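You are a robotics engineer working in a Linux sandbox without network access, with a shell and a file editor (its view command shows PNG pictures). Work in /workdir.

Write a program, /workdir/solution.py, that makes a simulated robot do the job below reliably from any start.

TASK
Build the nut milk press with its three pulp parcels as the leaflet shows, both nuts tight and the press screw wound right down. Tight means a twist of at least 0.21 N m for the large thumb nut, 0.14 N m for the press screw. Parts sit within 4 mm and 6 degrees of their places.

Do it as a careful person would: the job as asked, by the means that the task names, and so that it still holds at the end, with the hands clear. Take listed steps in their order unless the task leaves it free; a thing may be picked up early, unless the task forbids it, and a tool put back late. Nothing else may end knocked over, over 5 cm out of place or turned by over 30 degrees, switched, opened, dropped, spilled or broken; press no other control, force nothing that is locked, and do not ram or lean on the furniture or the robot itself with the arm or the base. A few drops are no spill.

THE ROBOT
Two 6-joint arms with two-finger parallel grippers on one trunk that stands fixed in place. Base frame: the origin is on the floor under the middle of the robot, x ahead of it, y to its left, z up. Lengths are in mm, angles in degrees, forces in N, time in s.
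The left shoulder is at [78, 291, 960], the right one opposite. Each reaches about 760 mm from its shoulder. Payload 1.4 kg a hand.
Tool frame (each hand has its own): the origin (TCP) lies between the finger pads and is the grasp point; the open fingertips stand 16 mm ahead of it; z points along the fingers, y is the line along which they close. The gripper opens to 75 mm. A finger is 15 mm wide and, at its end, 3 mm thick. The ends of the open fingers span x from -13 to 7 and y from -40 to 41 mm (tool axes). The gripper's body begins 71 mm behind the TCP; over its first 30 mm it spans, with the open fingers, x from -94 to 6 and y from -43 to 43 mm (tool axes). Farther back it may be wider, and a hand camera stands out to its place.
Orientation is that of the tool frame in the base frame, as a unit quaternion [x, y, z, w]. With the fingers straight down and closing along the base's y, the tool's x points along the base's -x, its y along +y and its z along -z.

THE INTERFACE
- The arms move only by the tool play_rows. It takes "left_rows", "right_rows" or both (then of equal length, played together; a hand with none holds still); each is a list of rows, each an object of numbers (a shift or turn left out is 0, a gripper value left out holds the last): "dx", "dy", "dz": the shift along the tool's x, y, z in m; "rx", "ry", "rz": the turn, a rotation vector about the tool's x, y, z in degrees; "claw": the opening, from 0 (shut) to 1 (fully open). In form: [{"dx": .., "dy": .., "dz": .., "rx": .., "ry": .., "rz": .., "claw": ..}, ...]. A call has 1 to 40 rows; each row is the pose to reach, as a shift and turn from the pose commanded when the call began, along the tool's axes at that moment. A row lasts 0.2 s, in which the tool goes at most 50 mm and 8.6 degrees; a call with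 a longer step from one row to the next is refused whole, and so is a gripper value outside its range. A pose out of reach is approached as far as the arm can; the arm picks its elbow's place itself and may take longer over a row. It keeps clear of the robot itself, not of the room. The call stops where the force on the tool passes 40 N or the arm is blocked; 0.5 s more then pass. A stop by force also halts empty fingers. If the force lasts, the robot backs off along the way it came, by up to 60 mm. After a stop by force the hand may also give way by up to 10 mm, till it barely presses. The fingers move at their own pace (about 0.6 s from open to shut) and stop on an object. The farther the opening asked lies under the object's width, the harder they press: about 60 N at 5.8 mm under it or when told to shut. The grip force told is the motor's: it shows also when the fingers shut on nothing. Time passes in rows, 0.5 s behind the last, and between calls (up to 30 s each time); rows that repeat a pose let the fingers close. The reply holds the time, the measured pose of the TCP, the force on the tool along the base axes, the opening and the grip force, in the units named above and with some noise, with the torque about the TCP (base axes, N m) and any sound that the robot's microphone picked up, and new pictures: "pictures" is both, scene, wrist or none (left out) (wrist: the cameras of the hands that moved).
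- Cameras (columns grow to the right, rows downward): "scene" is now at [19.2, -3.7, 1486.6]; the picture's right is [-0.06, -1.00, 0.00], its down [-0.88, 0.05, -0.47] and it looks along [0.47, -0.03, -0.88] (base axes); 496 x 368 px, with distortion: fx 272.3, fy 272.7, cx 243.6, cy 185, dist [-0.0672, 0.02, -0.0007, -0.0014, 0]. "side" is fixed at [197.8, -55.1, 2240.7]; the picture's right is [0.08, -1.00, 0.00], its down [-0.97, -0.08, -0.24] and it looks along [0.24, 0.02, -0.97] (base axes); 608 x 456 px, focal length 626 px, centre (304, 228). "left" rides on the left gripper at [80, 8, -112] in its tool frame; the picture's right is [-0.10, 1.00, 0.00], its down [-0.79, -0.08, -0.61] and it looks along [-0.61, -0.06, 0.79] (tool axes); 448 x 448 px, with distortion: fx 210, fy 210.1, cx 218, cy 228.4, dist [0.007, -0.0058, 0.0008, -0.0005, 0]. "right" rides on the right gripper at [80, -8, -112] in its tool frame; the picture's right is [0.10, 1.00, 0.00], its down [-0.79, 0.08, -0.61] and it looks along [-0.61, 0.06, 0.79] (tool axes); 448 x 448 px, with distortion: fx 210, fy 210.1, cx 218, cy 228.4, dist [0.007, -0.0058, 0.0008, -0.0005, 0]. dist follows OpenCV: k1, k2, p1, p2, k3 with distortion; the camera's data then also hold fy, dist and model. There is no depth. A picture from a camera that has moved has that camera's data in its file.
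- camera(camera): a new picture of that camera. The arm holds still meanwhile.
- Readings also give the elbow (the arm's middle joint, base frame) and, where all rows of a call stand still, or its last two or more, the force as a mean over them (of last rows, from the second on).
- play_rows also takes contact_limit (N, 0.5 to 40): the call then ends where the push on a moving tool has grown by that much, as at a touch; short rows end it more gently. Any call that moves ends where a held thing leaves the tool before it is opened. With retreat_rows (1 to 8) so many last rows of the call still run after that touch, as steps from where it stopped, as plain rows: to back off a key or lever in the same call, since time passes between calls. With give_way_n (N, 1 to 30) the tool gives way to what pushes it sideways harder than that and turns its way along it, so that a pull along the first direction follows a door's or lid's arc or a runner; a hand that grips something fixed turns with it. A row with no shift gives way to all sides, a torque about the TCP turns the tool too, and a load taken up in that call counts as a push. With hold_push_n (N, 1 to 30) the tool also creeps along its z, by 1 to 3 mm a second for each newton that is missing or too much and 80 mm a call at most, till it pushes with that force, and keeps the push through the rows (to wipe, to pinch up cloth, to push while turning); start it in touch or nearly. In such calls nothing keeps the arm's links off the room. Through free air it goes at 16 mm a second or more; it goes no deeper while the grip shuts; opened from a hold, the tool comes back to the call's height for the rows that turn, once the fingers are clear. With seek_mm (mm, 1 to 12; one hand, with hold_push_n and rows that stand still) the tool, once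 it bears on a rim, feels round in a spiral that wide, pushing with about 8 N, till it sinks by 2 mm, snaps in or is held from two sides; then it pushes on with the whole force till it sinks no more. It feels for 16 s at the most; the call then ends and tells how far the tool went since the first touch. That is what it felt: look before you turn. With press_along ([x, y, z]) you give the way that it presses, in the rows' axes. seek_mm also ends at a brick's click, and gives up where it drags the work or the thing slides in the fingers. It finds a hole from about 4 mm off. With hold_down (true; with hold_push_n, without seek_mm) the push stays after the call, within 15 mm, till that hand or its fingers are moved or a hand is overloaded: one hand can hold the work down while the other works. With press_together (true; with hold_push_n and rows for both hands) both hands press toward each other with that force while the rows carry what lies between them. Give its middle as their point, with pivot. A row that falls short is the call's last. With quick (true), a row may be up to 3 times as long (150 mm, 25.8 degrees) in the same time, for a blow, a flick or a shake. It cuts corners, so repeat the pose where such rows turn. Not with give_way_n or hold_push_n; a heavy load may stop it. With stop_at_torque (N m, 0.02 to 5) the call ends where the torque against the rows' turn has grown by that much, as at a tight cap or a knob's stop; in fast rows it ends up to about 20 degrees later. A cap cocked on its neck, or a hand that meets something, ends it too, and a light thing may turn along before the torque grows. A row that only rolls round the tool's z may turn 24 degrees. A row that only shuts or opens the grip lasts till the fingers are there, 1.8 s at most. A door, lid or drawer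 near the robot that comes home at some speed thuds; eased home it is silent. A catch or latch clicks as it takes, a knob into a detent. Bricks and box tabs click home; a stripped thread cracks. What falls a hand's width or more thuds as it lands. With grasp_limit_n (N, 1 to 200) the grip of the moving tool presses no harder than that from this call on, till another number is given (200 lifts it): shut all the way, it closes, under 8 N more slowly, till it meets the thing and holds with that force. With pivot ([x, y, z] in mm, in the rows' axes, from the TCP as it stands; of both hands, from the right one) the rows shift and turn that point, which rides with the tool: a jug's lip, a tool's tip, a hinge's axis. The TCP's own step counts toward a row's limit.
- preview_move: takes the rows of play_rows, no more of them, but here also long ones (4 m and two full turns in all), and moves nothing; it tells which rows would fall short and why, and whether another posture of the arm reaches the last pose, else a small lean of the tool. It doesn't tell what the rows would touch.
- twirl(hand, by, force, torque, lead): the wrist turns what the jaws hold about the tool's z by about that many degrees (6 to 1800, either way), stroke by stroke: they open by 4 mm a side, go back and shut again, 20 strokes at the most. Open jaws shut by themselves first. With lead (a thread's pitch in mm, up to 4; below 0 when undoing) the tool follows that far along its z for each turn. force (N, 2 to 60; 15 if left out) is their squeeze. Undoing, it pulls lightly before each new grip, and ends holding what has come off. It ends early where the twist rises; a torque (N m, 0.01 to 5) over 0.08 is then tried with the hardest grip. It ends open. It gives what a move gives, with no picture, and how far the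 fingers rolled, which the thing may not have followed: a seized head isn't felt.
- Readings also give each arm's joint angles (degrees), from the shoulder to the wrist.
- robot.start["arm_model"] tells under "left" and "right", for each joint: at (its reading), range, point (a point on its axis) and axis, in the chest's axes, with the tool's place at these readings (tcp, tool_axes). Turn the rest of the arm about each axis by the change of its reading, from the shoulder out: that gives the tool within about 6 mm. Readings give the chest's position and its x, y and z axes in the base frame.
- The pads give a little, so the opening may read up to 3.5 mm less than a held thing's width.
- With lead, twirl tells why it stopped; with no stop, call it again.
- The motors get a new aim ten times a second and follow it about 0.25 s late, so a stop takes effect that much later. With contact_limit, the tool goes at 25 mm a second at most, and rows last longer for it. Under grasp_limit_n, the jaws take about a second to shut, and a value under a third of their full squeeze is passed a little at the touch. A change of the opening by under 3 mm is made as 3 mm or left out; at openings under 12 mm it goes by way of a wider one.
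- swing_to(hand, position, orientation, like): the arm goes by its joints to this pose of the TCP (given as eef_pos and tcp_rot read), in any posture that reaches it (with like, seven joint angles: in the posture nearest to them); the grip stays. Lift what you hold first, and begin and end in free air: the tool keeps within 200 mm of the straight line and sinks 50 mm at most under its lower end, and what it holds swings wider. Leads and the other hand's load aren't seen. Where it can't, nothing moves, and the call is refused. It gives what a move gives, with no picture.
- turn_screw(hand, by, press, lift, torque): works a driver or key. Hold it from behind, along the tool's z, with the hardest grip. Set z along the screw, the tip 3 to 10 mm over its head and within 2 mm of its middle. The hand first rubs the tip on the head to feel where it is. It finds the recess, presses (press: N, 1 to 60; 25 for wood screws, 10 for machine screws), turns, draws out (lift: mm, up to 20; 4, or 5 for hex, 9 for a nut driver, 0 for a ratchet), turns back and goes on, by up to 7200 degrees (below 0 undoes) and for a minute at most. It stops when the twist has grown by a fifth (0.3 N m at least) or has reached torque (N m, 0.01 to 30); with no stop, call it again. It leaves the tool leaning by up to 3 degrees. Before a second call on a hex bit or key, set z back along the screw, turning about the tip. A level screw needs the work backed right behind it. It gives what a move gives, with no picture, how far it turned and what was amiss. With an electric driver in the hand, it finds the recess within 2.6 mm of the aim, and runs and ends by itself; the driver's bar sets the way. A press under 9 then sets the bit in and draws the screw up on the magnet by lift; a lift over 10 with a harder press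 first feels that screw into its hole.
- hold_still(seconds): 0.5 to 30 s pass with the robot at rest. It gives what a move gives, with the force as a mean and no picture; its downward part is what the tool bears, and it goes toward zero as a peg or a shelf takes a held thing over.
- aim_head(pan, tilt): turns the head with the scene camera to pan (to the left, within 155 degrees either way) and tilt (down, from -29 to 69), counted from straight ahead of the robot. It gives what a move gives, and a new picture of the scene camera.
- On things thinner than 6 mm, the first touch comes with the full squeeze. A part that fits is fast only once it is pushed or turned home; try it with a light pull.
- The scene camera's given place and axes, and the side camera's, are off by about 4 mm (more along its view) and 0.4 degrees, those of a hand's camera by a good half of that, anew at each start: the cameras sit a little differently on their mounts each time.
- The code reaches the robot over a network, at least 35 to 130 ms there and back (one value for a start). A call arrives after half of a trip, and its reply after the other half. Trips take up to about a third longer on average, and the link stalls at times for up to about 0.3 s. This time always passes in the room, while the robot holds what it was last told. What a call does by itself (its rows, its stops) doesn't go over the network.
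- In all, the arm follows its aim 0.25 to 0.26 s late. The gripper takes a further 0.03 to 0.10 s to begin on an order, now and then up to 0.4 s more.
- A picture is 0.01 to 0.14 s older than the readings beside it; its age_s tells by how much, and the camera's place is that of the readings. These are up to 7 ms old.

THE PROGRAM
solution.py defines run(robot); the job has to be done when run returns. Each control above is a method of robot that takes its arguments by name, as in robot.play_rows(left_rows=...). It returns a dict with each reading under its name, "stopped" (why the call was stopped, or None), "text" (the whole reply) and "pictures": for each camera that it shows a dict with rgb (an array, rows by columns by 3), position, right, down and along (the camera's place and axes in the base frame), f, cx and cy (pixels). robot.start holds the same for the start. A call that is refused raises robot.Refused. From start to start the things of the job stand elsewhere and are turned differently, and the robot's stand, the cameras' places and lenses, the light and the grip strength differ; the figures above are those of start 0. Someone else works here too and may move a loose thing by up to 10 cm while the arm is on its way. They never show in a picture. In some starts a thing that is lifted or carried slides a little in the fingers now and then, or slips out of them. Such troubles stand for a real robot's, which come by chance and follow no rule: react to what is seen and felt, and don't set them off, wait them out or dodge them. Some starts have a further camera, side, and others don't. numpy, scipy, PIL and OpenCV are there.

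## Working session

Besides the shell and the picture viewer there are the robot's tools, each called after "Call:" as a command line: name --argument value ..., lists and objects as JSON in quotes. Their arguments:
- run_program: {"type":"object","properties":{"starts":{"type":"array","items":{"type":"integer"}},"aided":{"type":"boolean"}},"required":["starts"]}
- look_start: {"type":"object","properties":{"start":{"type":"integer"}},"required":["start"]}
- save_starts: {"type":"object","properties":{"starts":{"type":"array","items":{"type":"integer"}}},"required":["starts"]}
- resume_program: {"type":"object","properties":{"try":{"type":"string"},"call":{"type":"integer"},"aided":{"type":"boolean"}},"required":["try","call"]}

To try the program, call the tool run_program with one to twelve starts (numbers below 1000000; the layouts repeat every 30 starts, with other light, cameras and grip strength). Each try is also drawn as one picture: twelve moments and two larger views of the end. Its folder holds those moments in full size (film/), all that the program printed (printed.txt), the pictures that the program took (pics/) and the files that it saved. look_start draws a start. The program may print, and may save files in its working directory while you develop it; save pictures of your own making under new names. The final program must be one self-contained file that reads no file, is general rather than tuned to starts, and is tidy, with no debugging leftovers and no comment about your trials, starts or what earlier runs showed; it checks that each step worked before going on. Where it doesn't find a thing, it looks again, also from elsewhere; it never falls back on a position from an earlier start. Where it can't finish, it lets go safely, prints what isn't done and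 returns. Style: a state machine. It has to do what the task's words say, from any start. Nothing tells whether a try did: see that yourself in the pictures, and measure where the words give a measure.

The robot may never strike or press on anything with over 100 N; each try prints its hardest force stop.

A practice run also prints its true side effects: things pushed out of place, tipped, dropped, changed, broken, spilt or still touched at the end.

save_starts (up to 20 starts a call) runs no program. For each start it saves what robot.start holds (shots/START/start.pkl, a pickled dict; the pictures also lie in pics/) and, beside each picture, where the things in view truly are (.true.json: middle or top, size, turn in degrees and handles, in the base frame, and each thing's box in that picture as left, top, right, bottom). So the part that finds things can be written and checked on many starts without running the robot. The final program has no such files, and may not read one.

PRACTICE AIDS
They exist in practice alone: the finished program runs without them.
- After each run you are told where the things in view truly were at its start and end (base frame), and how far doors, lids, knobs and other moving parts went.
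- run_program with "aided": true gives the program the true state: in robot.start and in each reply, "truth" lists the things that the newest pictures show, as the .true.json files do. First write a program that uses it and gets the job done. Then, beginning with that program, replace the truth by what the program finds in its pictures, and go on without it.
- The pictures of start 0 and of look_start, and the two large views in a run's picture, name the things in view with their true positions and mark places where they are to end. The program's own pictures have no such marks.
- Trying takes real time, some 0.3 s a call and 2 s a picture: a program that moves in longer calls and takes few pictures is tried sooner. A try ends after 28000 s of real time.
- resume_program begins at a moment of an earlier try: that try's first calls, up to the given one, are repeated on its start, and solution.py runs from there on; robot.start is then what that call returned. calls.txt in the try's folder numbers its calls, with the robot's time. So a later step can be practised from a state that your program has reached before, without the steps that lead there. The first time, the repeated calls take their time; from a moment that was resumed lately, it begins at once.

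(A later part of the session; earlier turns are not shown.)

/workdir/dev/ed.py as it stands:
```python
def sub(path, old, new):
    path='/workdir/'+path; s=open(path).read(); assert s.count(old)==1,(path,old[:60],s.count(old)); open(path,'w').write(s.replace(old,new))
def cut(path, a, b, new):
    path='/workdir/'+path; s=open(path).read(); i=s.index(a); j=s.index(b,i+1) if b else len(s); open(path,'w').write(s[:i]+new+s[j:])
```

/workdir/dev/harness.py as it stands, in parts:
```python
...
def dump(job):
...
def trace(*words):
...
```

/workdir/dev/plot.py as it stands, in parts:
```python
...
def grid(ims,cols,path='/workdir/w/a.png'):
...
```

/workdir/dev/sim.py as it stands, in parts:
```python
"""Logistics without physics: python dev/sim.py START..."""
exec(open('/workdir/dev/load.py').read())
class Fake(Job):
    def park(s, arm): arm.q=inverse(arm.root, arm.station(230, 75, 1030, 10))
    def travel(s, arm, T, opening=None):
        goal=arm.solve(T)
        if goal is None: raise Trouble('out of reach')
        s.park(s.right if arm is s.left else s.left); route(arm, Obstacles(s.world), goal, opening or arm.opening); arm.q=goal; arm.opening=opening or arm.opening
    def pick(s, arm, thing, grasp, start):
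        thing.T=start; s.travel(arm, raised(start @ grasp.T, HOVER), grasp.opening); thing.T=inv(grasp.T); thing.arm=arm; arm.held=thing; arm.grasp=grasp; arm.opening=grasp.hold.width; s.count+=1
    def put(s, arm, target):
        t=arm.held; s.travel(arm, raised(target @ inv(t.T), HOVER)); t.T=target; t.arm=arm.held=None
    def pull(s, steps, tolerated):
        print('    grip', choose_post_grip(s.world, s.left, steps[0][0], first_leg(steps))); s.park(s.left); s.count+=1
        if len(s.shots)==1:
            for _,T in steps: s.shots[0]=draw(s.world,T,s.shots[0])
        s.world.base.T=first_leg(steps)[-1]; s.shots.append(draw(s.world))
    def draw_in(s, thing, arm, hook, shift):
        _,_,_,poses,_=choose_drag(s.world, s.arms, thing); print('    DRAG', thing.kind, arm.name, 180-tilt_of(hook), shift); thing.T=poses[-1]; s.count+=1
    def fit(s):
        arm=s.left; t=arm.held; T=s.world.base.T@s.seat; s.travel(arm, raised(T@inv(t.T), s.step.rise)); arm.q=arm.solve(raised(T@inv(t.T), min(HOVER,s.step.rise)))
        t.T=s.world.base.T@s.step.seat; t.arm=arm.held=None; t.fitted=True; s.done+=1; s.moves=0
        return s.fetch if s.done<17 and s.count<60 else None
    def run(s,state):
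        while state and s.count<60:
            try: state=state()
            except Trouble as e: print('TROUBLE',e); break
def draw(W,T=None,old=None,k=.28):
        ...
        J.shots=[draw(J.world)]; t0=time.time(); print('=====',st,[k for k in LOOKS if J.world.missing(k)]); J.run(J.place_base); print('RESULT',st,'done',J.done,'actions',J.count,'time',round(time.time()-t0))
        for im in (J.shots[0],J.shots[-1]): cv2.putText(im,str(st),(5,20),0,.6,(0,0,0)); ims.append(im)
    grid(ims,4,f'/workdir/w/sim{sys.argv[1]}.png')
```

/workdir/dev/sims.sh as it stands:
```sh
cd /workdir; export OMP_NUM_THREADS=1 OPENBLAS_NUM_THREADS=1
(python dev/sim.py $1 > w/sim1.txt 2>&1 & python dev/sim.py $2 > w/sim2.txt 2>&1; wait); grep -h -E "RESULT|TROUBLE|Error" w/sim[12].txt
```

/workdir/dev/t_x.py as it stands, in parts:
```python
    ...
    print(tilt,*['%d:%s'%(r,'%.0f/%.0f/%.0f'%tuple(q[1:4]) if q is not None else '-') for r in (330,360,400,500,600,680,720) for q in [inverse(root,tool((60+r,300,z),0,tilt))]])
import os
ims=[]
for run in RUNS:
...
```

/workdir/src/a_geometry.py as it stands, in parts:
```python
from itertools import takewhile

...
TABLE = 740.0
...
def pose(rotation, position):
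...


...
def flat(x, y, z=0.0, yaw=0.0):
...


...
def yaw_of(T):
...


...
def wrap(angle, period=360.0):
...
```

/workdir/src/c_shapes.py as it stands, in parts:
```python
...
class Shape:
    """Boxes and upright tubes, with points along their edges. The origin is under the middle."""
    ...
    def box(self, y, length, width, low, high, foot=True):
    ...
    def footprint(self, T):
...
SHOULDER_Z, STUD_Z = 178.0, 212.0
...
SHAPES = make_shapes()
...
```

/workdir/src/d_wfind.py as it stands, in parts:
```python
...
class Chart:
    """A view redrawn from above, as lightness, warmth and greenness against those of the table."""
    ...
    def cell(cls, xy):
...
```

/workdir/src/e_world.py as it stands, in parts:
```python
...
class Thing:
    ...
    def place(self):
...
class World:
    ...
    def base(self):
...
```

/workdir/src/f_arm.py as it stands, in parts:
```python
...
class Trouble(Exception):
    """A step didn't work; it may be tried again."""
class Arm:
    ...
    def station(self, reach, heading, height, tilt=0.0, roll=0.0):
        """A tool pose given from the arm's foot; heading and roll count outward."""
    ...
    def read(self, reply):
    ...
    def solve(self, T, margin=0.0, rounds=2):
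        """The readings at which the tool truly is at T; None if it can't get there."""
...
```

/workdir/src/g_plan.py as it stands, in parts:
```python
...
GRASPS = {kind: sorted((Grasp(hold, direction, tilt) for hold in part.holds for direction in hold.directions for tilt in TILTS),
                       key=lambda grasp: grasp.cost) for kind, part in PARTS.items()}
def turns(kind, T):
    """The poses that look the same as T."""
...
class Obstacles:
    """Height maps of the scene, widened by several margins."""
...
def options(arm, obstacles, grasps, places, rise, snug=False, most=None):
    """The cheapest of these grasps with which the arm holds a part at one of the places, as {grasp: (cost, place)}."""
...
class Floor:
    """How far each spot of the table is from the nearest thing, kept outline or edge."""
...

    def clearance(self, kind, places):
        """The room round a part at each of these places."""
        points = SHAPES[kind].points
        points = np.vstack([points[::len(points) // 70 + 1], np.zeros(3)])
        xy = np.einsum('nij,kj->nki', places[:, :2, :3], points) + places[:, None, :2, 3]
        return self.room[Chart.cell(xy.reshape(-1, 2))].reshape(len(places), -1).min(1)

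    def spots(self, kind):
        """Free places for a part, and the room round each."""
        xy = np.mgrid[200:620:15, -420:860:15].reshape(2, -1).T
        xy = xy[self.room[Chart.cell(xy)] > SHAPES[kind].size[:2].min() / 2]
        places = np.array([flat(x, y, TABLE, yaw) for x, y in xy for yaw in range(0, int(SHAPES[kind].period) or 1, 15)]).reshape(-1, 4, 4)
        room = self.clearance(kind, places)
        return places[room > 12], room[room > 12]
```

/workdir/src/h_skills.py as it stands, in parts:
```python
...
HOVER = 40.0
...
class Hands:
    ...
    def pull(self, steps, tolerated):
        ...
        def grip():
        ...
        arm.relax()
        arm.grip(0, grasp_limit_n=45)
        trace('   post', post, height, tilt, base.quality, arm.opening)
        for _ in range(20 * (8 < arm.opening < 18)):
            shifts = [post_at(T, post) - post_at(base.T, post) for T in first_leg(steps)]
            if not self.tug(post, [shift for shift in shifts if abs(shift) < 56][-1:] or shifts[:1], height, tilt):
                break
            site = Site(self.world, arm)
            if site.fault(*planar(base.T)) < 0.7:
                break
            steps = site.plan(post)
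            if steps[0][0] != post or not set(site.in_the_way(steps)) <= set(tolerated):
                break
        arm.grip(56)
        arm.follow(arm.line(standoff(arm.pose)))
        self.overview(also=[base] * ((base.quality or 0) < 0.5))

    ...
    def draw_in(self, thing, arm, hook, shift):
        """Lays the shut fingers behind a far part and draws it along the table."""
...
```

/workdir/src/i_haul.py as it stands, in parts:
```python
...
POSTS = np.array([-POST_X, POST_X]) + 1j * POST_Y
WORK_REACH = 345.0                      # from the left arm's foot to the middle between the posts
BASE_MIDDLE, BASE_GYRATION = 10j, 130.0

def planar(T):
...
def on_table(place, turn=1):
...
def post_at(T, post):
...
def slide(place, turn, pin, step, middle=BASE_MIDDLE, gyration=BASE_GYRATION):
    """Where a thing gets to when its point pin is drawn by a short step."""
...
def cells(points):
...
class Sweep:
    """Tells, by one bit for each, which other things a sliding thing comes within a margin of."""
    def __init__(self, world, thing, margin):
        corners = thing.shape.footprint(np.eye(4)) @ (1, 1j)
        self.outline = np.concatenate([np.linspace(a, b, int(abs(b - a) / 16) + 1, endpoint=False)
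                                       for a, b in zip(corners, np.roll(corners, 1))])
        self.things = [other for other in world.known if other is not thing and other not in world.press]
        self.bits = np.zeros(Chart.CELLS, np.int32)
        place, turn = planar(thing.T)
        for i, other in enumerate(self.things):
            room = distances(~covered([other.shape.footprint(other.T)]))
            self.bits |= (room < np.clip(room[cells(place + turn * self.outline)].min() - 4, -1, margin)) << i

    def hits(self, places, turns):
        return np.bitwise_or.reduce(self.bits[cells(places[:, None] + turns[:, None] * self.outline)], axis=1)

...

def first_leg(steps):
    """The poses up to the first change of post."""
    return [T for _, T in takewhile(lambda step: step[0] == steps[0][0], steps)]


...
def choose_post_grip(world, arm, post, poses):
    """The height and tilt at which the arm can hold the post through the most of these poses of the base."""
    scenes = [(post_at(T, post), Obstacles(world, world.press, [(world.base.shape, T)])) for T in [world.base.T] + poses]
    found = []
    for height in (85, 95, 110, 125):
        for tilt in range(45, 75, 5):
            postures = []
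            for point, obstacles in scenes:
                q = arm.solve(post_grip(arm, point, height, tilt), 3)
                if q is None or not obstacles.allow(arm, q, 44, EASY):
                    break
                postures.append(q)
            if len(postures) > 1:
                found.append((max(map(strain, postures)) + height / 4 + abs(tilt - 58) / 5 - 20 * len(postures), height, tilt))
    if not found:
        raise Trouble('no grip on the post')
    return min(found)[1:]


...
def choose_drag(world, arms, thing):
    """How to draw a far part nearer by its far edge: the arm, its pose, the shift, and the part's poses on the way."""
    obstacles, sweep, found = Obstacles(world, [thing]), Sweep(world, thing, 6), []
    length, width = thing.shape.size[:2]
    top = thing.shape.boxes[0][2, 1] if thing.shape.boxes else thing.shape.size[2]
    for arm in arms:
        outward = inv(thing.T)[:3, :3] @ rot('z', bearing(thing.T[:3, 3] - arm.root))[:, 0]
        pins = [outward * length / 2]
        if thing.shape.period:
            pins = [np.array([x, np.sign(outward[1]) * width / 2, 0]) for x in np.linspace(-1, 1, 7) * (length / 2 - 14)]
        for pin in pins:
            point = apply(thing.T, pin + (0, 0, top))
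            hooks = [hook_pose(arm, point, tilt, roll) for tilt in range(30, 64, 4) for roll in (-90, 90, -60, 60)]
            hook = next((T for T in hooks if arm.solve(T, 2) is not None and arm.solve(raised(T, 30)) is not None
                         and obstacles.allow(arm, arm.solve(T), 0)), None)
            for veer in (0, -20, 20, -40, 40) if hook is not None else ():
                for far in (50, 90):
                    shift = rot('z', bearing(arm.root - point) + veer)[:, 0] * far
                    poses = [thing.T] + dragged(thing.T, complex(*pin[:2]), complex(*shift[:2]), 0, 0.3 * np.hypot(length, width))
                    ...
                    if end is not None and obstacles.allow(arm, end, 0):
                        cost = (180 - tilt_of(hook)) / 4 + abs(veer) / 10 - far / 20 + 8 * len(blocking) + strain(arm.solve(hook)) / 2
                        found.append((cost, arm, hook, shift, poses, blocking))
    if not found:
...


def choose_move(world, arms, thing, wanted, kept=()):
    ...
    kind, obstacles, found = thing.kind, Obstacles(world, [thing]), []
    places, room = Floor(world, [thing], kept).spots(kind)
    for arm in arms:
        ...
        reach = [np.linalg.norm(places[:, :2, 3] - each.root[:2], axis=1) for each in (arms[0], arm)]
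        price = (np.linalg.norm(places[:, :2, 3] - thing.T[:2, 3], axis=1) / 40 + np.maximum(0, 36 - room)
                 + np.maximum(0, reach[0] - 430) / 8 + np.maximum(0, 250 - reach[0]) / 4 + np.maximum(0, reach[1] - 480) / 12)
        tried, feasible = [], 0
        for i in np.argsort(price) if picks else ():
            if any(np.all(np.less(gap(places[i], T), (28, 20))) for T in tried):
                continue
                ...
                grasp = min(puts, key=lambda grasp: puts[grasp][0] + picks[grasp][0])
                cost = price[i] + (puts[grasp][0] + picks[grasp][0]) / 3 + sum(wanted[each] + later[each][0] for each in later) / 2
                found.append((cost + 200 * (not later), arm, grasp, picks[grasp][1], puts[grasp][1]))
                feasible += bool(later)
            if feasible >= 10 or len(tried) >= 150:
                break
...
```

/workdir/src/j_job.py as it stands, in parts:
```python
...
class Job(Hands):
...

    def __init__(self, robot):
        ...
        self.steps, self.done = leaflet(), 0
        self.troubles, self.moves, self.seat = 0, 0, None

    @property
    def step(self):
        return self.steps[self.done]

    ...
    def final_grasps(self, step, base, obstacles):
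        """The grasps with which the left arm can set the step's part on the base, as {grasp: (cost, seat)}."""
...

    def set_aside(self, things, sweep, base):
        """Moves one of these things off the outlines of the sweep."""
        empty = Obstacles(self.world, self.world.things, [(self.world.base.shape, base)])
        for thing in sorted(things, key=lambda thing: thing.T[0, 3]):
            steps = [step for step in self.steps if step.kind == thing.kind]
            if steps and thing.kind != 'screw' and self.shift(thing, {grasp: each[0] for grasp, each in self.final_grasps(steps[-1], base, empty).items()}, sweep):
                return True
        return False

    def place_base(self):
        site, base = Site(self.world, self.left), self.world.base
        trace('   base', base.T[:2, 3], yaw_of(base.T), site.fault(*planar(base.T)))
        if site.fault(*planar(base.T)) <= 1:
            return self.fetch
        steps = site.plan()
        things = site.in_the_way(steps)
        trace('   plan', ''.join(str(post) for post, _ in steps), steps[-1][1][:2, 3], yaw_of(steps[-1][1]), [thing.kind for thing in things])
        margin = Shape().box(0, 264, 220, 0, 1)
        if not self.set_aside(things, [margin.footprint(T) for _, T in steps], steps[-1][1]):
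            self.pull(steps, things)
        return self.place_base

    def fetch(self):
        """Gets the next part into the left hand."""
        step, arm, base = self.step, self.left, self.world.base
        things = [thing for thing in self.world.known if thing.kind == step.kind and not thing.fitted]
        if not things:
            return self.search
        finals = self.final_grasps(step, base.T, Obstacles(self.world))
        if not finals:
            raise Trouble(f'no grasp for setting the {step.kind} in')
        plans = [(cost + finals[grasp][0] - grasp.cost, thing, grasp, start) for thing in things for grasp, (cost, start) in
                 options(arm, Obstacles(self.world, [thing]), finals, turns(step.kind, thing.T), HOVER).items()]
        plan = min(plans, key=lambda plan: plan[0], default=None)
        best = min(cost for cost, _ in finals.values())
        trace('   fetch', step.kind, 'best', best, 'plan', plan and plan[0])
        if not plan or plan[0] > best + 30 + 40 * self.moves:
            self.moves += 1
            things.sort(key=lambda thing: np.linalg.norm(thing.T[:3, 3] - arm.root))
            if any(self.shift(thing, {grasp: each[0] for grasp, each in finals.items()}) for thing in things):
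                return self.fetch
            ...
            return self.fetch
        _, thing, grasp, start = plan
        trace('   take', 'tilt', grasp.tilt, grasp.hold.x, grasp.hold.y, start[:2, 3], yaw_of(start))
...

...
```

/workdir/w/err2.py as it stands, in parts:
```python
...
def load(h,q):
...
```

View /workdir/w/a.png

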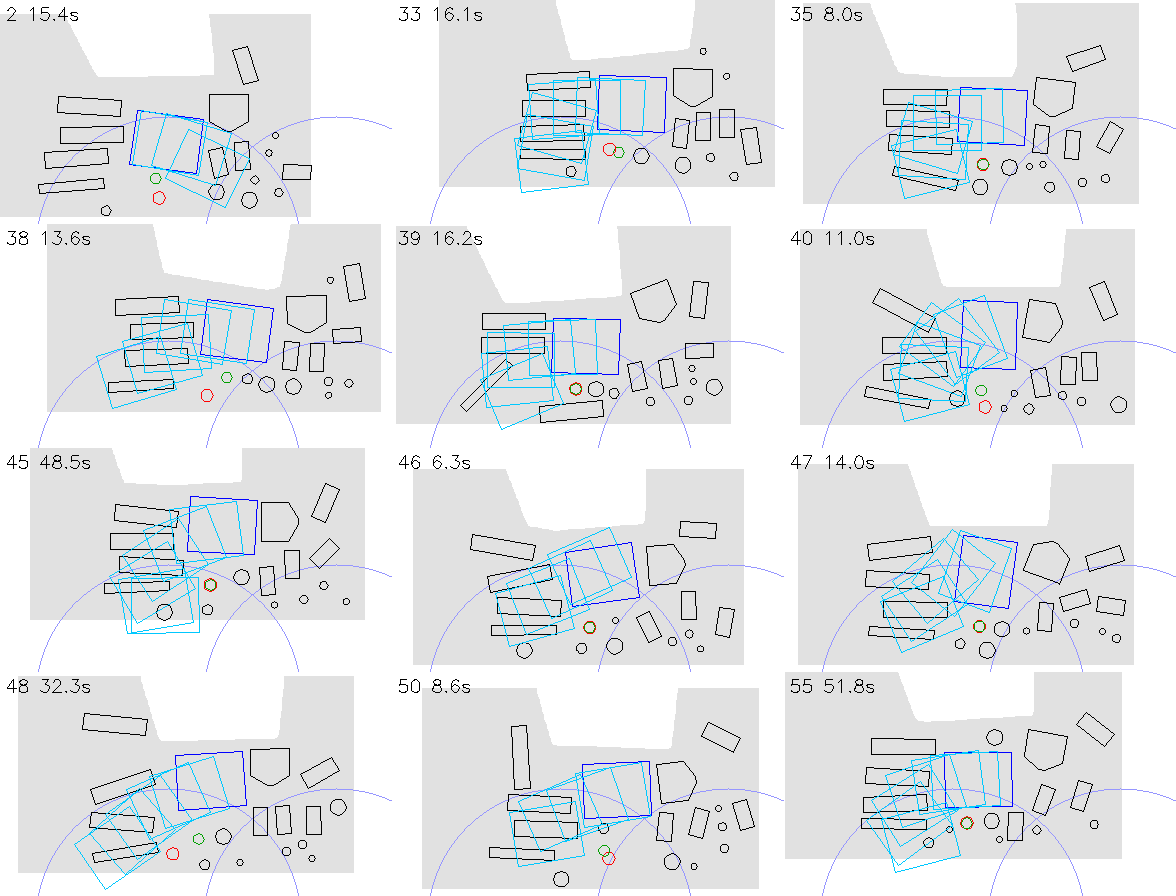

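```bash
cd /workdir && python - <<'EOF'
exec(open('/workdir/dev/ed.py').read())
cut('src/i_haul.py','    def hits(self','def first_leg','''    def cells(self, places, turns):
        return cells(places[:, None] + turns[:, None] * self.outline)

    def hits(self, cells):
        return np.bitwise_or.reduce(self.bits[cells], axis=1)

    def each(self, hits):
        return (hits[:, None] >> np.arange(len(self.things))) & 1

    def touched(self, poses):
        """The things that are met at these poses, each with the number of the first such pose."""
        hits = self.each(self.hits(self.cells(*np.array([planar(T) for T in poses]).T)))
        return dict(sorted(((thing, hit.argmax()) for thing, hit in zip(self.things, hits.T) if hit.any()), key=lambda item: item[1]))


class Site:
    """Plans how the left arm draws the base by its posts to where it can work on it."""
    POST, STEP = (a.ravel() for a in np.meshgrid([0, 1], np.r_[40 * 1j ** (np.arange(12) / 3), 18 * 1j ** (np.arange(6) / 1.5)]))

    def __init__(self, world, arm):
        self.world, self.root = world, complex(*arm.root[:2])
        self.sweep, self.wide = Sweep(world, world.base, 12), Sweep(world, world.base, 26)
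        self.blocked = ~world.table & (Chart.GRID[:, 0] > 500).reshape(Chart.CELLS)
        kinds = np.array([thing.kind for thing in self.sweep.things])
        self.holder, self.delicate = kinds == 'holder', (kinds == 'holder') | (kinds == 'screw')
        self.prices = np.array([4 if thing.kind == 'screw' else 0.5 + thing.shape.size[0] / 300
                                + max(0, abs(planar(thing.T)[0] - self.root) - 500) / 100 for thing in self.sweep.things])

    def fault(self, place, turn):
        """How far from ideal the base stands; up to 1 will do."""
        posts = np.array([place + turn * post - self.root for post in POSTS])
        skew = wrap(np.angle(turn / posts.mean(0), deg=True) - 90, 180)
        return np.max([(np.abs(posts).max(0) - WORK_REACH - 14) / 20, (WORK_REACH - np.abs(posts.mean(0))) / 35, np.abs(skew) / 18], axis=0)

    def last_cost(self, place, turn):
        fault, heading = self.fault(place, turn), np.angle(place - self.root, deg=True)
        overhang = self.world.near_edge - (place[:, None] + turn[:, None] * self.sweep.outline).real.min(1)
        return np.where(fault < 0.6, 1.5 * fault, 99) + (heading / 25) ** 2 + np.maximum(overhang - 20, 0) / 40

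    def advance(self, nodes, numbers):
        """The nodes that follow by one step."""
        old = np.repeat(nodes, len(self.POST))
        new, step = old.copy(), np.tile(self.STEP, len(nodes))
        new['post'], new['parent'] = np.tile(self.POST, len(nodes)), np.repeat(numbers, len(self.POST))
        new['place'], new['turn'] = place, turn = slide(old['place'], old['turn'], POSTS[new['post']], step)
        post, outline = place + turn * POSTS[new['post']], self.sweep.cells(place, turn)
        new['hits'] |= self.sweep.hits(outline)
        hit, reach = self.sweep.each(new['hits'] & ~old['hits']), np.abs(post - self.root)
        new['cost'] += (np.abs(step) / 150 + 0.03 + (new['post'] != old['post']) + 1.5 * np.abs(turn - old['turn']) + hit @ self.prices
                        + 0.4 * self.wide.each(self.wide.hits(outline)) @ self.delicate + np.maximum(reach - 620, 0) / 40)
        return new[(hit @ self.holder == 0) & (reach > 325) & (post.imag < self.world.wall - 130) & ~self.blocked[outline].any(1)
                   & ((place + turn * BASE_MIDDLE).real > self.world.near_edge + 60) & ((turn / planar(self.world.base.T)[1]).real > 0.3)]

    def plan(self, post=-1):
        """A* over the base's poses; gives the steps, each as the post drawn and the pose reached."""
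        nodes = np.array([(*planar(self.world.base.T), post, 0, 0, -1)],
                         [('place', complex), ('turn', complex), ('post', int), ('hits', int), ('cost', float), ('parent', int)])
        waiting, seen, best, best_cost = np.array([0]), np.full((80, 120, 64, 2), np.inf), None, 60.0
        while len(waiting):
            bound = nodes['cost'][waiting] + np.maximum(np.abs(nodes['place'][waiting] - self.root) - WORK_REACH, 0) / 100
            if bound.min() + 0.3 > best_cost:
                break
            now, waiting = waiting[bound < bound.min() + 0.3], waiting[bound >= bound.min() + 0.3]
            new = self.advance(nodes[now], now)
            new = new[np.argsort(new['cost'])]
            keys = np.ravel_multi_index(np.int32([new['place'].real / 16, new['place'].imag / 16 + 60, np.angle(new['turn']) * 10 + 32,
                                                  new['post']]), seen.shape, mode='clip')
            keys, first = np.unique(keys, return_index=True)
            better = new['cost'][first] < seen.flat[keys] - 0.3
            new = new[first[better]]
            seen.flat[keys[better]] = new['cost']
            total = new['cost'] + self.last_cost(new['place'], new['turn'])
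            if len(new) and total.min() < best_cost:
                best, best_cost = len(nodes) + total.argmin(), total.min()
            nodes, waiting = np.concatenate([nodes, new]), np.r_[waiting, len(nodes) + np.arange(len(new))]
        if best is None:
            raise Trouble('no way to bring the base within reach')
        steps = []
        while best:
            steps.insert(0, (nodes['post'][best], on_table(nodes['place'][best], nodes['turn'][best])))
            best = nodes['parent'][best]
        return steps

    def in_the_way(self, steps):
        return self.sweep.touched([T for _, T in steps])


''')
cut('src/g_plan.py','    def clearance',None,'''    def spots(self, kind):
        """Free places for a part, and the least and the mean room round each."""
        shape = SHAPES[kind]
        xy = np.mgrid[200:760:14, -420:860:14].reshape(2, -1).T
        xy = xy[self.room[Chart.cell(xy)] > shape.size[:2].min() / 2 + 14]
        places = np.array([flat(x, y, TABLE, yaw) for x, y in xy for yaw in range(0, int(shape.period) or 1, 15)]).reshape(-1, 4, 4)
        outline = shape.outline
        points = np.einsum('nij,kj->nki', places[:, :2, :2], np.c_[outline.real, outline.imag]) + places[:, None, :2, 3]
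        room = self.room[Chart.cell(points.reshape(-1, 2))].reshape(len(places), len(outline))
        free = room.min(1) > 17
        return places[free], room[free].min(1), room[free].mean(1)
''')
sub('src/c_shapes.py',"    @property\n    def size(self):","""    @cached_property
    def outline(self):
        \"\"\"Points round its footprint, as complex numbers.\"\"\"
        corners = self.footprint(np.eye(4)) @ (1, 1j)
        return np.concatenate([np.linspace(a, b, int(abs(b - a) / 20) + 1, endpoint=False) for a, b in zip(corners, np.roll(corners, 1))])

    @cached_property
    def size(self):""")
sub('src/a_geometry.py','from itertools','from functools import cached_property\nfrom itertools')
cut('src/i_haul.py',"        corners = thing.shape.footprint(np.eye(4))","        self.things = [other","        self.outline = thing.shape.outline\n")
sub('src/i_haul.py',"    places, room = Floor(","    places, room, spare = Floor(")
sub('src/i_haul.py',"/ 40 + np.maximum(0, 36 - room)\n","/ 40\n                 + (spare / 1.5 if kept and thing.shape.size[0] > 200 else np.maximum(0, 36 - room))\n")
sub('src/i_haul.py',"cost + 200 * (not later)","cost + 60 * (not later)")
cut('src/j_job.py',"        steps = site.plan()\n","    def fetch","""        steps = self.haul = self.haul or site.plan()
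        things = site.in_the_way(steps)
        trace('   plan', ''.join(str(post) for post, _ in steps), steps[-1][1][:2, 3], yaw_of(steps[-1][1]), [thing.kind for thing in things])
        margin = Shape().box(0, 250, 205, 0, 1)
        if not self.set_aside(things, [margin.footprint(T) for _, T in steps], steps[-1][1]):
            self.haul = None
            self.pull(steps, things)
        return self.place_base

""")
sub('src/j_job.py',"self.troubles, self.moves, self.seat = 0, 0, None","self.troubles, self.moves, self.seat, self.haul = 0, 0, None, None")
sub('dev/sim.py',"            except Trouble as e: print('TROUBLE',e); break","            except Trouble as e: print('TROUBLE',e); pickle.dump([(t.kind,t.place,t.fitted) for t in s.world.things],open(f'/workdir/w/fail_{st}.pkl','wb')); traceback.print_exc(limit=-3,file=sys.stdout); break")
sub('dev/sim.py',"print('    grip', ","print('    grip', list(t.kind for t in tolerated), ")
sub('dev/sim.py',"and s.count<60 else None","and s.count<60 and s.done<int(os.environ.get('UPTO',17)) else None")
sub('dev/sim.py',"class Fake(Job):","import os\nclass Fake(Job):")
sub('dev/sim.py',"        for im in (J.shots[0],J.shots[-1])","        for im in (J.shots[0],J.shots[min(1,len(J.shots)-1)],draw(J.world))")
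sub('dev/sim.py',"grid(ims,4,","grid(ims,3,")
EOF
timeout 570 sh dev/sims.sh "2 33 35 38 39 40 57" "45 46 47 48 50 55"; grep -h -E "====|grip" w/sim[12].txt | tr '\n' ' ' | sed 's/=====/\n/g' | cut -c1-200
```

```text
RESULT 2 done 17 actions 26 time 22
RESULT 33 done 17 actions 34 time 42
RESULT 35 done 17 actions 28 time 34
RESULT 38 done 17 actions 30 time 20
RESULT 39 done 17 actions 27 time 37
RESULT 40 done 17 actions 28 time 23
RESULT 57 done 17 actions 31 time 25
TROUBLE no way to bring the base within reach
RESULT 45 done 0 actions 0 time 14
RESULT 46 done 17 actions 26 time 18
RESULT 47 done 17 actions 28 time 34
TROUBLE the rack is beyond reach
RESULT 48 done 7 actions 14 time 31
RESULT 50 done 17 actions 31 time 29
RESULT 55 done 17 actions 30 time 34

 2 []     grip [] (85, 65)     grip [] (85, 65)     grip [] (85, 65) 
 33 []     grip ['rack'] (85, 65)     grip [] (85, 65) 
 35 []     grip [] (85, 65)     grip [] (85, 65) 
 38 []     grip ['rack'] (85, 65)     grip [] (85, 65) 
 39 []     grip ['rack'] (85, 65)     grip [] (85, 65) 
 40 []     grip [] (110, 65)     grip [] (125, 60) 
 57 []     grip ['rack'] (85, 65)     grip [] (85, 65)     grip [] (85, 65) 
 45 [] 
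 46 []     grip [] (85, 65) 
 47 []     grip [] (85, 65)     grip [] (125, 60)     grip [] (85, 65) 
 48 []     grip ['rack'] (85, 65)     grip [] (85, 65) 
 50 []     grip [] (85, 65)     grip [] (85, 65) 
 55 []     grip ['rack'] (85, 65)     grip [] (85, 65) 
```

```bash
cd /workdir && sed -n '/===== 48/,/RESULT/p' w/sim2.txt | grep -v -E "take|base \[" | cut -c1-130; sed -n '/===== 39/,/fetch cup/p' w/sim1.txt | grep -v -E "take|base \[" | cut -c1-130; python -c "
import pickle
for s in (45,48): print(pickle.load(open(f'/workdir/w/world_{s}.pkl','rb'))[3:])"
```

```text
===== 48 []
   plan 0000000000001 [326.63 473.03] -56.54 ['rack', 'rack', 'bar']
   shift bar left 48.02 tilt 0 0 0 [304.32 451.79] 99.23 [382. 658.] -30.00
   plan 0000000000001 [326.63 473.03] -56.54 ['rack', 'rack']
   shift rack left 68.89 tilt 0 0 0 [537.88 461.12] 108.49 [564. 476.] 135.00
   plan 0000000000001 [326.63 473.03] -56.54 ['rack']
    grip ['rack'] (85, 65)
   plan 1 [326.63 473.03] -56.54 []
    grip [] (85, 65)
   fetch cup best 0.02 plan 0.11
   fetch sieve best 0.02 plan None
   shift sieve right 7.99 tilt 0 0 0 [ 467.09 -307.73] -0.00 [298. -42.] 45.00
   fetch sieve best 0.02 plan 0.16
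   fetch pan best 0.02 plan 38.42
   shift pan right 25.78 tilt 22 0 -62 [628.37 -64.49] -88.74 [452. 112.] -30.00
   fetch pan best 0.02 plan 2.96
   fetch short rack best 10.43 plan None
   shift short rack right 24.09 tilt 0 0 0 [ 589.69 -243.38] 119.20 [382.  84.] -15.00
   fetch short rack best 10.43 plan 11.02
   fetch parcel best 11.94 plan 13.33
   fetch rack best 17.11 plan 29.02
   fetch parcel best 11.85 plan 28.03
   fetch rack best 6.99 plan None
TROUBLE the rack is beyond reach
Traceback (most recent call last):
  File "/workdir/dev/sim.py", line 27, in run
    try: state=state()
               ~~~~~^^
  File "/workdir/src/j_job.py", line 140, in fetch
    arm, hook, shift, poses, blocking = choose_drag(self.world, self.arms, things[0])
                                        ~~~~~~~~~~~^^^^^^^^^^^^^^^^^^^^^^^^^^^^^^^^^^
  File "/workdir/src/i_haul.py", line 201, in choose_drag
    raise Trouble(f'the {thing.kind} is beyond reach')
Trouble: the rack is beyond reach
RESULT 48 done 7 actions 14 time 31
===== 39 []
   plan 000000000111 [349.43 429.55] -68.12 ['board', 'rack', 'bar', 'rack']
   shift rack left 64.38 tilt 0 0 0 [280.4  258.61] -84.61 [368. 686.] -30.00
   plan 000000000111 [349.43 429.55] -68.12 ['board', 'rack', 'bar']
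   shift bar left 35.15 tilt 0 0 0 [373.63 562.98] -44.93 [270. 140.] -90.00
   plan 000000000111 [349.43 429.55] -68.12 ['board', 'rack']
   shift board left 168.79 tilt 30 0 0 [602.06 463.43] -90.03 [424. 742.] -30.00
   plan 000000000111 [349.43 429.55] -68.12 ['rack']
    grip ['rack'] (85, 65)
   plan 1111 [349.6  417.55] -70.62 []
    grip [] (85, 65)
   fetch cup best 0.10 plan 0.30
(np.float64(337.5), np.float64(796.5))
(np.float64(232.5), np.float64(839.0))
```

View /workdir/w/sim45.png

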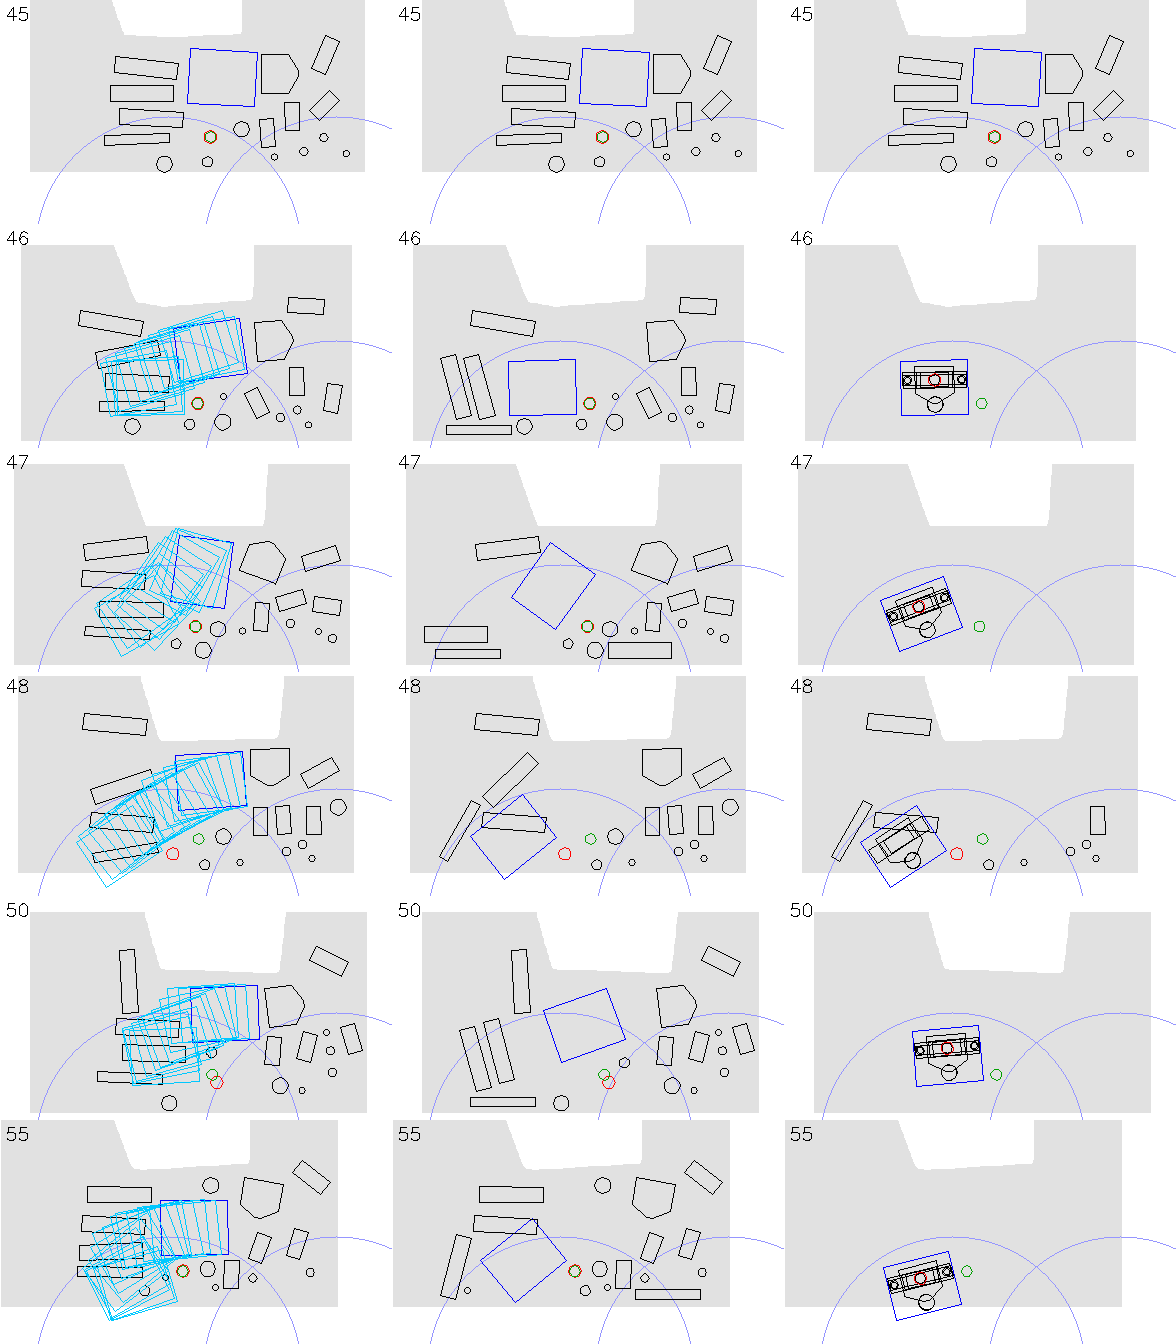

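```bash
cd /workdir && python - <<'EOF'
exec(open('/workdir/dev/ed.py').read())
sub('src/i_haul.py',"WORK_REACH = 345.0                      # from the left arm's foot to the middle between the posts\n","")
sub('src/i_haul.py',"        self.prices = np.array([4 if","""        self.reach = max(r for r in range(300, 400, 2) if r == 300 or arm.solve(arm.station(r, 10, TABLE + STUD_Z + 25)) is not None)
        self.prices = np.array([2.5 if""")
cut('src/i_haul.py','    def fault(self','    def advance','''    def last_cost(self, place, turn):
        """What speaks against leaving the base so: above all, the hand has to stand upright over both posts."""
        posts = np.array([place + turn * post - self.root for post in POSTS])
        skew = wrap(np.angle(turn / posts.mean(0), deg=True) - 90, 180)
        far, near = np.maximum(np.abs(posts).max(0) - self.reach + 14, 0), np.maximum(310 - np.abs(posts.mean(0)), 0)
        overhang = self.world.near_edge - (place[:, None] + turn[:, None] * self.sweep.outline).real.min(1)
        return ((far / 12) ** 2 + (near / 15) ** 2 + (skew / 14) ** 4 + (np.angle(place - self.root, deg=True) / 25) ** 2
                + np.maximum(overhang - 20, 0) / 40 + (self.brink(place, turn) / 10) ** 2)

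    def brink(self, place, turn):
        return np.maximum(self.world.near_edge + 65 - (place + turn * BASE_MIDDLE).real, 0)

''')
sub('src/i_haul.py',"& ((place + turn * BASE_MIDDLE).real > self.world.near_edge + 60) &","& (self.brink(place, turn) < np.maximum(20, self.brink(old['place'], old['turn'])))\n                   &")
sub('src/i_haul.py',"        waiting, seen, best, best_cost = np.array([0]), np.full((80, 120, 64, 2), np.inf), None, 60.0\n","        waiting, seen = np.array([0]), np.full((80, 120, 64, 2), np.inf)\n        best, best_cost = 0, self.last_cost(nodes['place'], nodes['turn'])[0]\n")
sub('src/i_haul.py',"- self.root) - WORK_REACH, 0) / 100","- self.root) - 330, 0) / 100")
sub('src/i_haul.py',"        if best is None:\n","        if self.last_cost(nodes['place'][[best]], nodes['turn'][[best]]) > 20:\n")
sub('src/i_haul.py',"def first_leg(steps):","""    def clear_part(self, steps, tolerated):
        \"\"\"The steps up to the first that meets a thing which isn't tolerated.\"\"\"
        return steps and steps[:min([n for thing, n in self.in_the_way(steps).items() if thing not in tolerated], default=None)]


def first_leg(steps):""")
sub('src/i_haul.py',"steps])\n\n\n    def clear_part","steps])\n\n    def clear_part")
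sub('src/i_haul.py',"np.maximum(0, reach[1] - 480) / 12)\n","np.maximum(0, reach[1] - 480) / 12)\n        for each, r in zip((arms[0], arm), reach) if thing.shape.period else ():\n            price += np.maximum(0, r - 430) * np.abs(((places[:, :2, 3] - each.root[:2]) * places[:, :2, 1]).sum(1)) / r / 5\n")
sub('src/i_haul.py',"len(tried) >= 150","len(tried) >= 250")
cut('src/h_skills.py',"            if site.fault(","        arm.grip(56)","""            steps = site.clear_part(site.plan(post), tolerated)
            if not steps or steps[0][0] != post:
                break
""")
cut('src/j_job.py',"    def set_aside","    def fetch","""    def set_aside(self, things, sweep, base):
        \"\"\"Moves one of these things off the outlines of the sweep.\"\"\"
        empty = Obstacles(self.world, self.world.things, [(self.world.base.shape, base)])
        for thing in sorted(things, key=lambda thing: thing.T[0, 3]):
            steps = [step for step in self.steps if step.kind == thing.kind]
            if steps and thing.kind != 'screw' and self.shift(thing, self.final_grasps(steps[-1], base, empty), sweep):
                return True
        return False

    def draw_nearer(self, thing):
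        \"\"\"Drags a part that no hand can take, or first clears the way for that.\"\"\"
        obstacles = Obstacles(self.world, [thing])
        if any(options(arm, obstacles, GRASPS[thing.kind], turns(thing.kind, thing.T), HOVER, most=1) for arm in self.arms):
            return False
        drag = choose_drag(self.world, self.arms, thing)
        if drag:
            arm, hook, shift, poses, blocking = drag
            if not self.set_aside(blocking, [thing.shape.footprint(T) for T in poses], self.world.base.T):
                self.draw_in(thing, arm, hook, shift)
        return bool(drag)

    def place_base(self):
        site, base = Site(self.world, self.left), self.world.base
        steps = self.haul = self.haul or site.plan()
        trace('   base', base.T[:2, 3], yaw_of(base.T), site.reach, np.abs([post_at(base.T, post) - site.root for post in (0, 1)]))
        if not steps:
            return self.fetch
        things = list(site.in_the_way(steps))
        trace('   plan', ''.join(str(post) for post, _ in steps), steps[-1][1][:2, 3], yaw_of(steps[-1][1]), [thing.kind for thing in things])
        margin = Shape().box(0, 244, 200, 0, 1)
        if not (self.set_aside(things, [margin.footprint(T) for _, T in steps], steps[-1][1]) or any(map(self.draw_nearer, things))):
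            tolerated = next(things[:n] for n in range(len(things) + 1) if site.clear_part(steps, things[:n]))
            self.haul = None
            self.pull(site.clear_part(steps, tolerated), tolerated)
        return self.place_base

""")
cut('src/j_job.py',"            if any(self.shift(thing, {grasp","        _, thing, grasp, start = plan","""            if any(self.shift(thing, finals) for thing in things):
                return self.fetch
        if not plan:
            if any(map(self.draw_nearer, things)):
                return self.fetch
            raise Trouble(f'no way to take the {step.kind}')
""")
sub('src/i_haul.py',"sum(wanted[each] + later","sum(wanted[each][0] + later")
sub('src/i_haul.py',"    if not found:\n        raise Trouble(f'the {thing.kind} is beyond reach')\n    return min(found, key=lambda each: each[0])[1:]","    return min(found, key=lambda each: each[0])[1:] if found else None")
sub('src/i_haul.py',"hook, shift, poses, blocking))","hook, shift, poses, list(blocking)))")
EOF
timeout 570 sh dev/sims.sh "2 33 35 38 39 40 57" "45 46 47 48 50 55"; grep -h -E "====|grip|DRAG" w/sim[12].txt | sed 's/\[ *-\?[0-9].*//; s/  */ /g' | tr '\n' ' ' | sed 's/=====/\n/g' | cut -c1-250;  grep -h -B1 "fetch cup" w/sim[12].txt | grep base
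```

```text
TROUBLE no way for the left arm
RESULT 2 done 4 actions 13 time 21
RESULT 33 done 17 actions 35 time 42
RESULT 35 done 17 actions 28 time 29
RESULT 38 done 17 actions 31 time 25
TROUBLE no way for the left arm
RESULT 39 done 7 actions 17 time 54
RESULT 40 done 17 actions 28 time 32
RESULT 57 done 17 actions 33 time 30
TROUBLE no way for the left arm
RESULT 45 done 16 actions 36 time 58
RESULT 46 done 17 actions 26 time 17
RESULT 47 done 17 actions 28 time 23
TROUBLE no way to take the board
RESULT 48 done 9 actions 18 time 32
RESULT 50 done 17 actions 31 time 36
RESULT 55 done 17 actions 31 time 44

 2 []  grip [] (85, 65)  grip [] (85, 65)  grip [] (85, 65)  grip [] (85, 65)  DRAG short rack left 46.0  
 33 []  grip [] (85, 65)  grip ['rack'] (85, 65)  grip [] (85, 65)  DRAG collar right 54.0  
 35 []  grip [] (85, 65)  grip [] (85, 65)  DRAG short rack right 54.0  
 38 []  grip [] (85, 65)  grip ['rack'] (85, 65)  grip [] (85, 65) 
 39 []  grip [] (85, 65)  grip ['rack'] (110, 65)  grip [] (85, 65) 
 40 []  grip [] (110, 65)  grip [] (125, 60) 
 57 []  grip [] (85, 65)  grip ['rack'] (85, 65)  grip [] (85, 65)  grip [] (85, 65)  DRAG short rack right 46.0  
 45 []  DRAG rack left 30.0   grip [] (85, 65)  grip [] (85, 65)  grip ['rack'] (85, 65)  grip [] (85, 65) 
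 46 []  grip [] (85, 65)  DRAG short rack right 30.0  
 47 []  grip [] (85, 65)  grip [] (125, 60)  grip [] (85, 65) 
 48 []  grip [] (85, 65)  grip [] (85, 65) 
 50 []  grip [] (85, 65)  grip [] (85, 65)  DRAG short rack right 38.0  
 55 []  grip [] (85, 65)  grip [] (85, 65)  DRAG short rack right 41.99999999999997  
   base [351.58 163.89] -112.31 378 [358.86 367.01]
   base [373.52 320.58] -84.14 378 [352.5  358.79]
   base [368.34 375.08] -80.25 378 [364.5  352.71]
   base [420.26 386.71] 109.37 378 [366.28 345.76]
   base [361.61 427.17] -67.74 378 [369.22 367.42]
   base [405.32 393.44] 114.43 378 [360.   327.42]
   base [429.89 396.38] 103.47 378 [365.27 369.29]
   base [390.   319.38] -87.28 378 [372.42 370.49]
   base [372.76 365.42] -84.77 378 [370.37 350.66]
   base [351.82 400.31] -61.38 378 [335.28 363.99]
   base [347.61 466.57] -60.29 378 [373.75 372.64]
   base [380.71 321.03] -84.37 378 [359.78 365.41]
   base [356.88 405.37] -75.94 378 [364.47 348.07]
```

```bash
cd /workdir && grep -h -B4 -A9 "TROUBLE" w/sim[12].txt | grep -v -E "\^\^|Traceback|File" | cut -c1-140;  sed -n '/===== 39/,/fetch cup/p' w/sim1.txt | grep -v -E "take|base \[" | cut -c1-130
```

```text
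   fetch short rack best 32.09 plan 32.39
   take tilt 8 0 0 [480. 350.] 0.00
   fetch parcel best 11.97 plan 34.29
   take tilt 8 0 0 [466. -14.] -30.00
TROUBLE no way for the left arm
    thing.T=start; s.travel(arm, raised(start @ grasp.T, HOVER), grasp.opening); thing.T=inv(grasp.T); thing.arm=arm; arm.held=thing; arm.gr
    s.park(s.right if arm is s.left else s.left); route(arm, Obstacles(s.world), goal, opening or arm.opening); arm.q=goal; arm.opening=open
    raise Trouble(f'no way for the {arm.name} arm')
--
   fetch parcel best 11.85 plan 17.16
   take tilt 8 -10 0 [417.07 -84.39] 9.70
   fetch rack best 7.03 plan 10.03
   take tilt 8 0 0 [515.34 469.  ] 90.05
TROUBLE no way for the left arm
    arm=s.left; t=arm.held; T=s.world.base.T@s.seat; s.travel(arm, raised(T@inv(t.T), s.step.rise)); arm.q=arm.solve(raised(T@inv(t.T), min(
    s.park(s.right if arm is s.left else s.left); route(arm, Obstacles(s.world), goal, opening or arm.opening); arm.q=goal; arm.opening=open
    raise Trouble(f'no way for the {arm.name} arm')
--
   fetch nut best 2.28 plan 2.46
   take tilt 0 0 0 [396.  28.] -45.00
   fetch screw best 2.76 plan 2.93
   take tilt 0 0 0 [460.82 148.8 ] -15.00
TROUBLE no way for the left arm
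    thing.T=start; s.travel(arm, raised(start @ grasp.T, HOVER), grasp.opening); thing.T=inv(grasp.T); thing.arm=arm; arm.held=thing; arm.gr
    s.park(s.right if arm is s.left else s.left); route(arm, Obstacles(s.world), goal, opening or arm.opening); arm.q=goal; arm.opening=open
    raise Trouble(f'no way for the {arm.name} arm')
--
   shift parcel right 11.70 tilt 0 0 0 [ 421.24 -220.56] 0.39 [340. -28.] -45.00
   fetch parcel best 7.00 plan 7.20
   take tilt 8 0 0 [340. -28.] -45.00
   fetch board best 2.76 plan None
TROUBLE no way to take the board
    try: state=state()
    raise Trouble(f'no way to take the {step.kind}')
Trouble: no way to take the board
RESULT 48 done 9 actions 18 time 32
===== 50 []
===== 39 []
   plan 00000000011 [353.7  441.22] -64.64 ['board', 'rack', 'bar', 'rack']
   shift rack left 95.53 tilt 0 0 0 [280.4  258.61] -84.61 [368. 686.] -30.00
   plan 00000000011 [353.7  441.22] -64.64 ['board', 'rack', 'bar']
   shift bar left 35.32 tilt 0 0 0 [373.63 562.98] -44.93 [270. 168.] -90.00
   plan 00000000011 [353.7  441.22] -64.64 ['board', 'rack']
   shift board left 224.71 tilt 30 0 0 [602.06 463.43] -90.03 [382. 770.] -30.00
   plan 00000000011 [353.7  441.22] -64.64 ['rack']
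    grip [] (85, 65)
   plan 1111111000 [361.61 427.17] -67.74 ['rack']
    grip ['rack'] (110, 65)
   plan 000 [361.61 427.17] -67.74 []
    grip [] (85, 65)
   fetch cup best 0.02 plan 0.22
```

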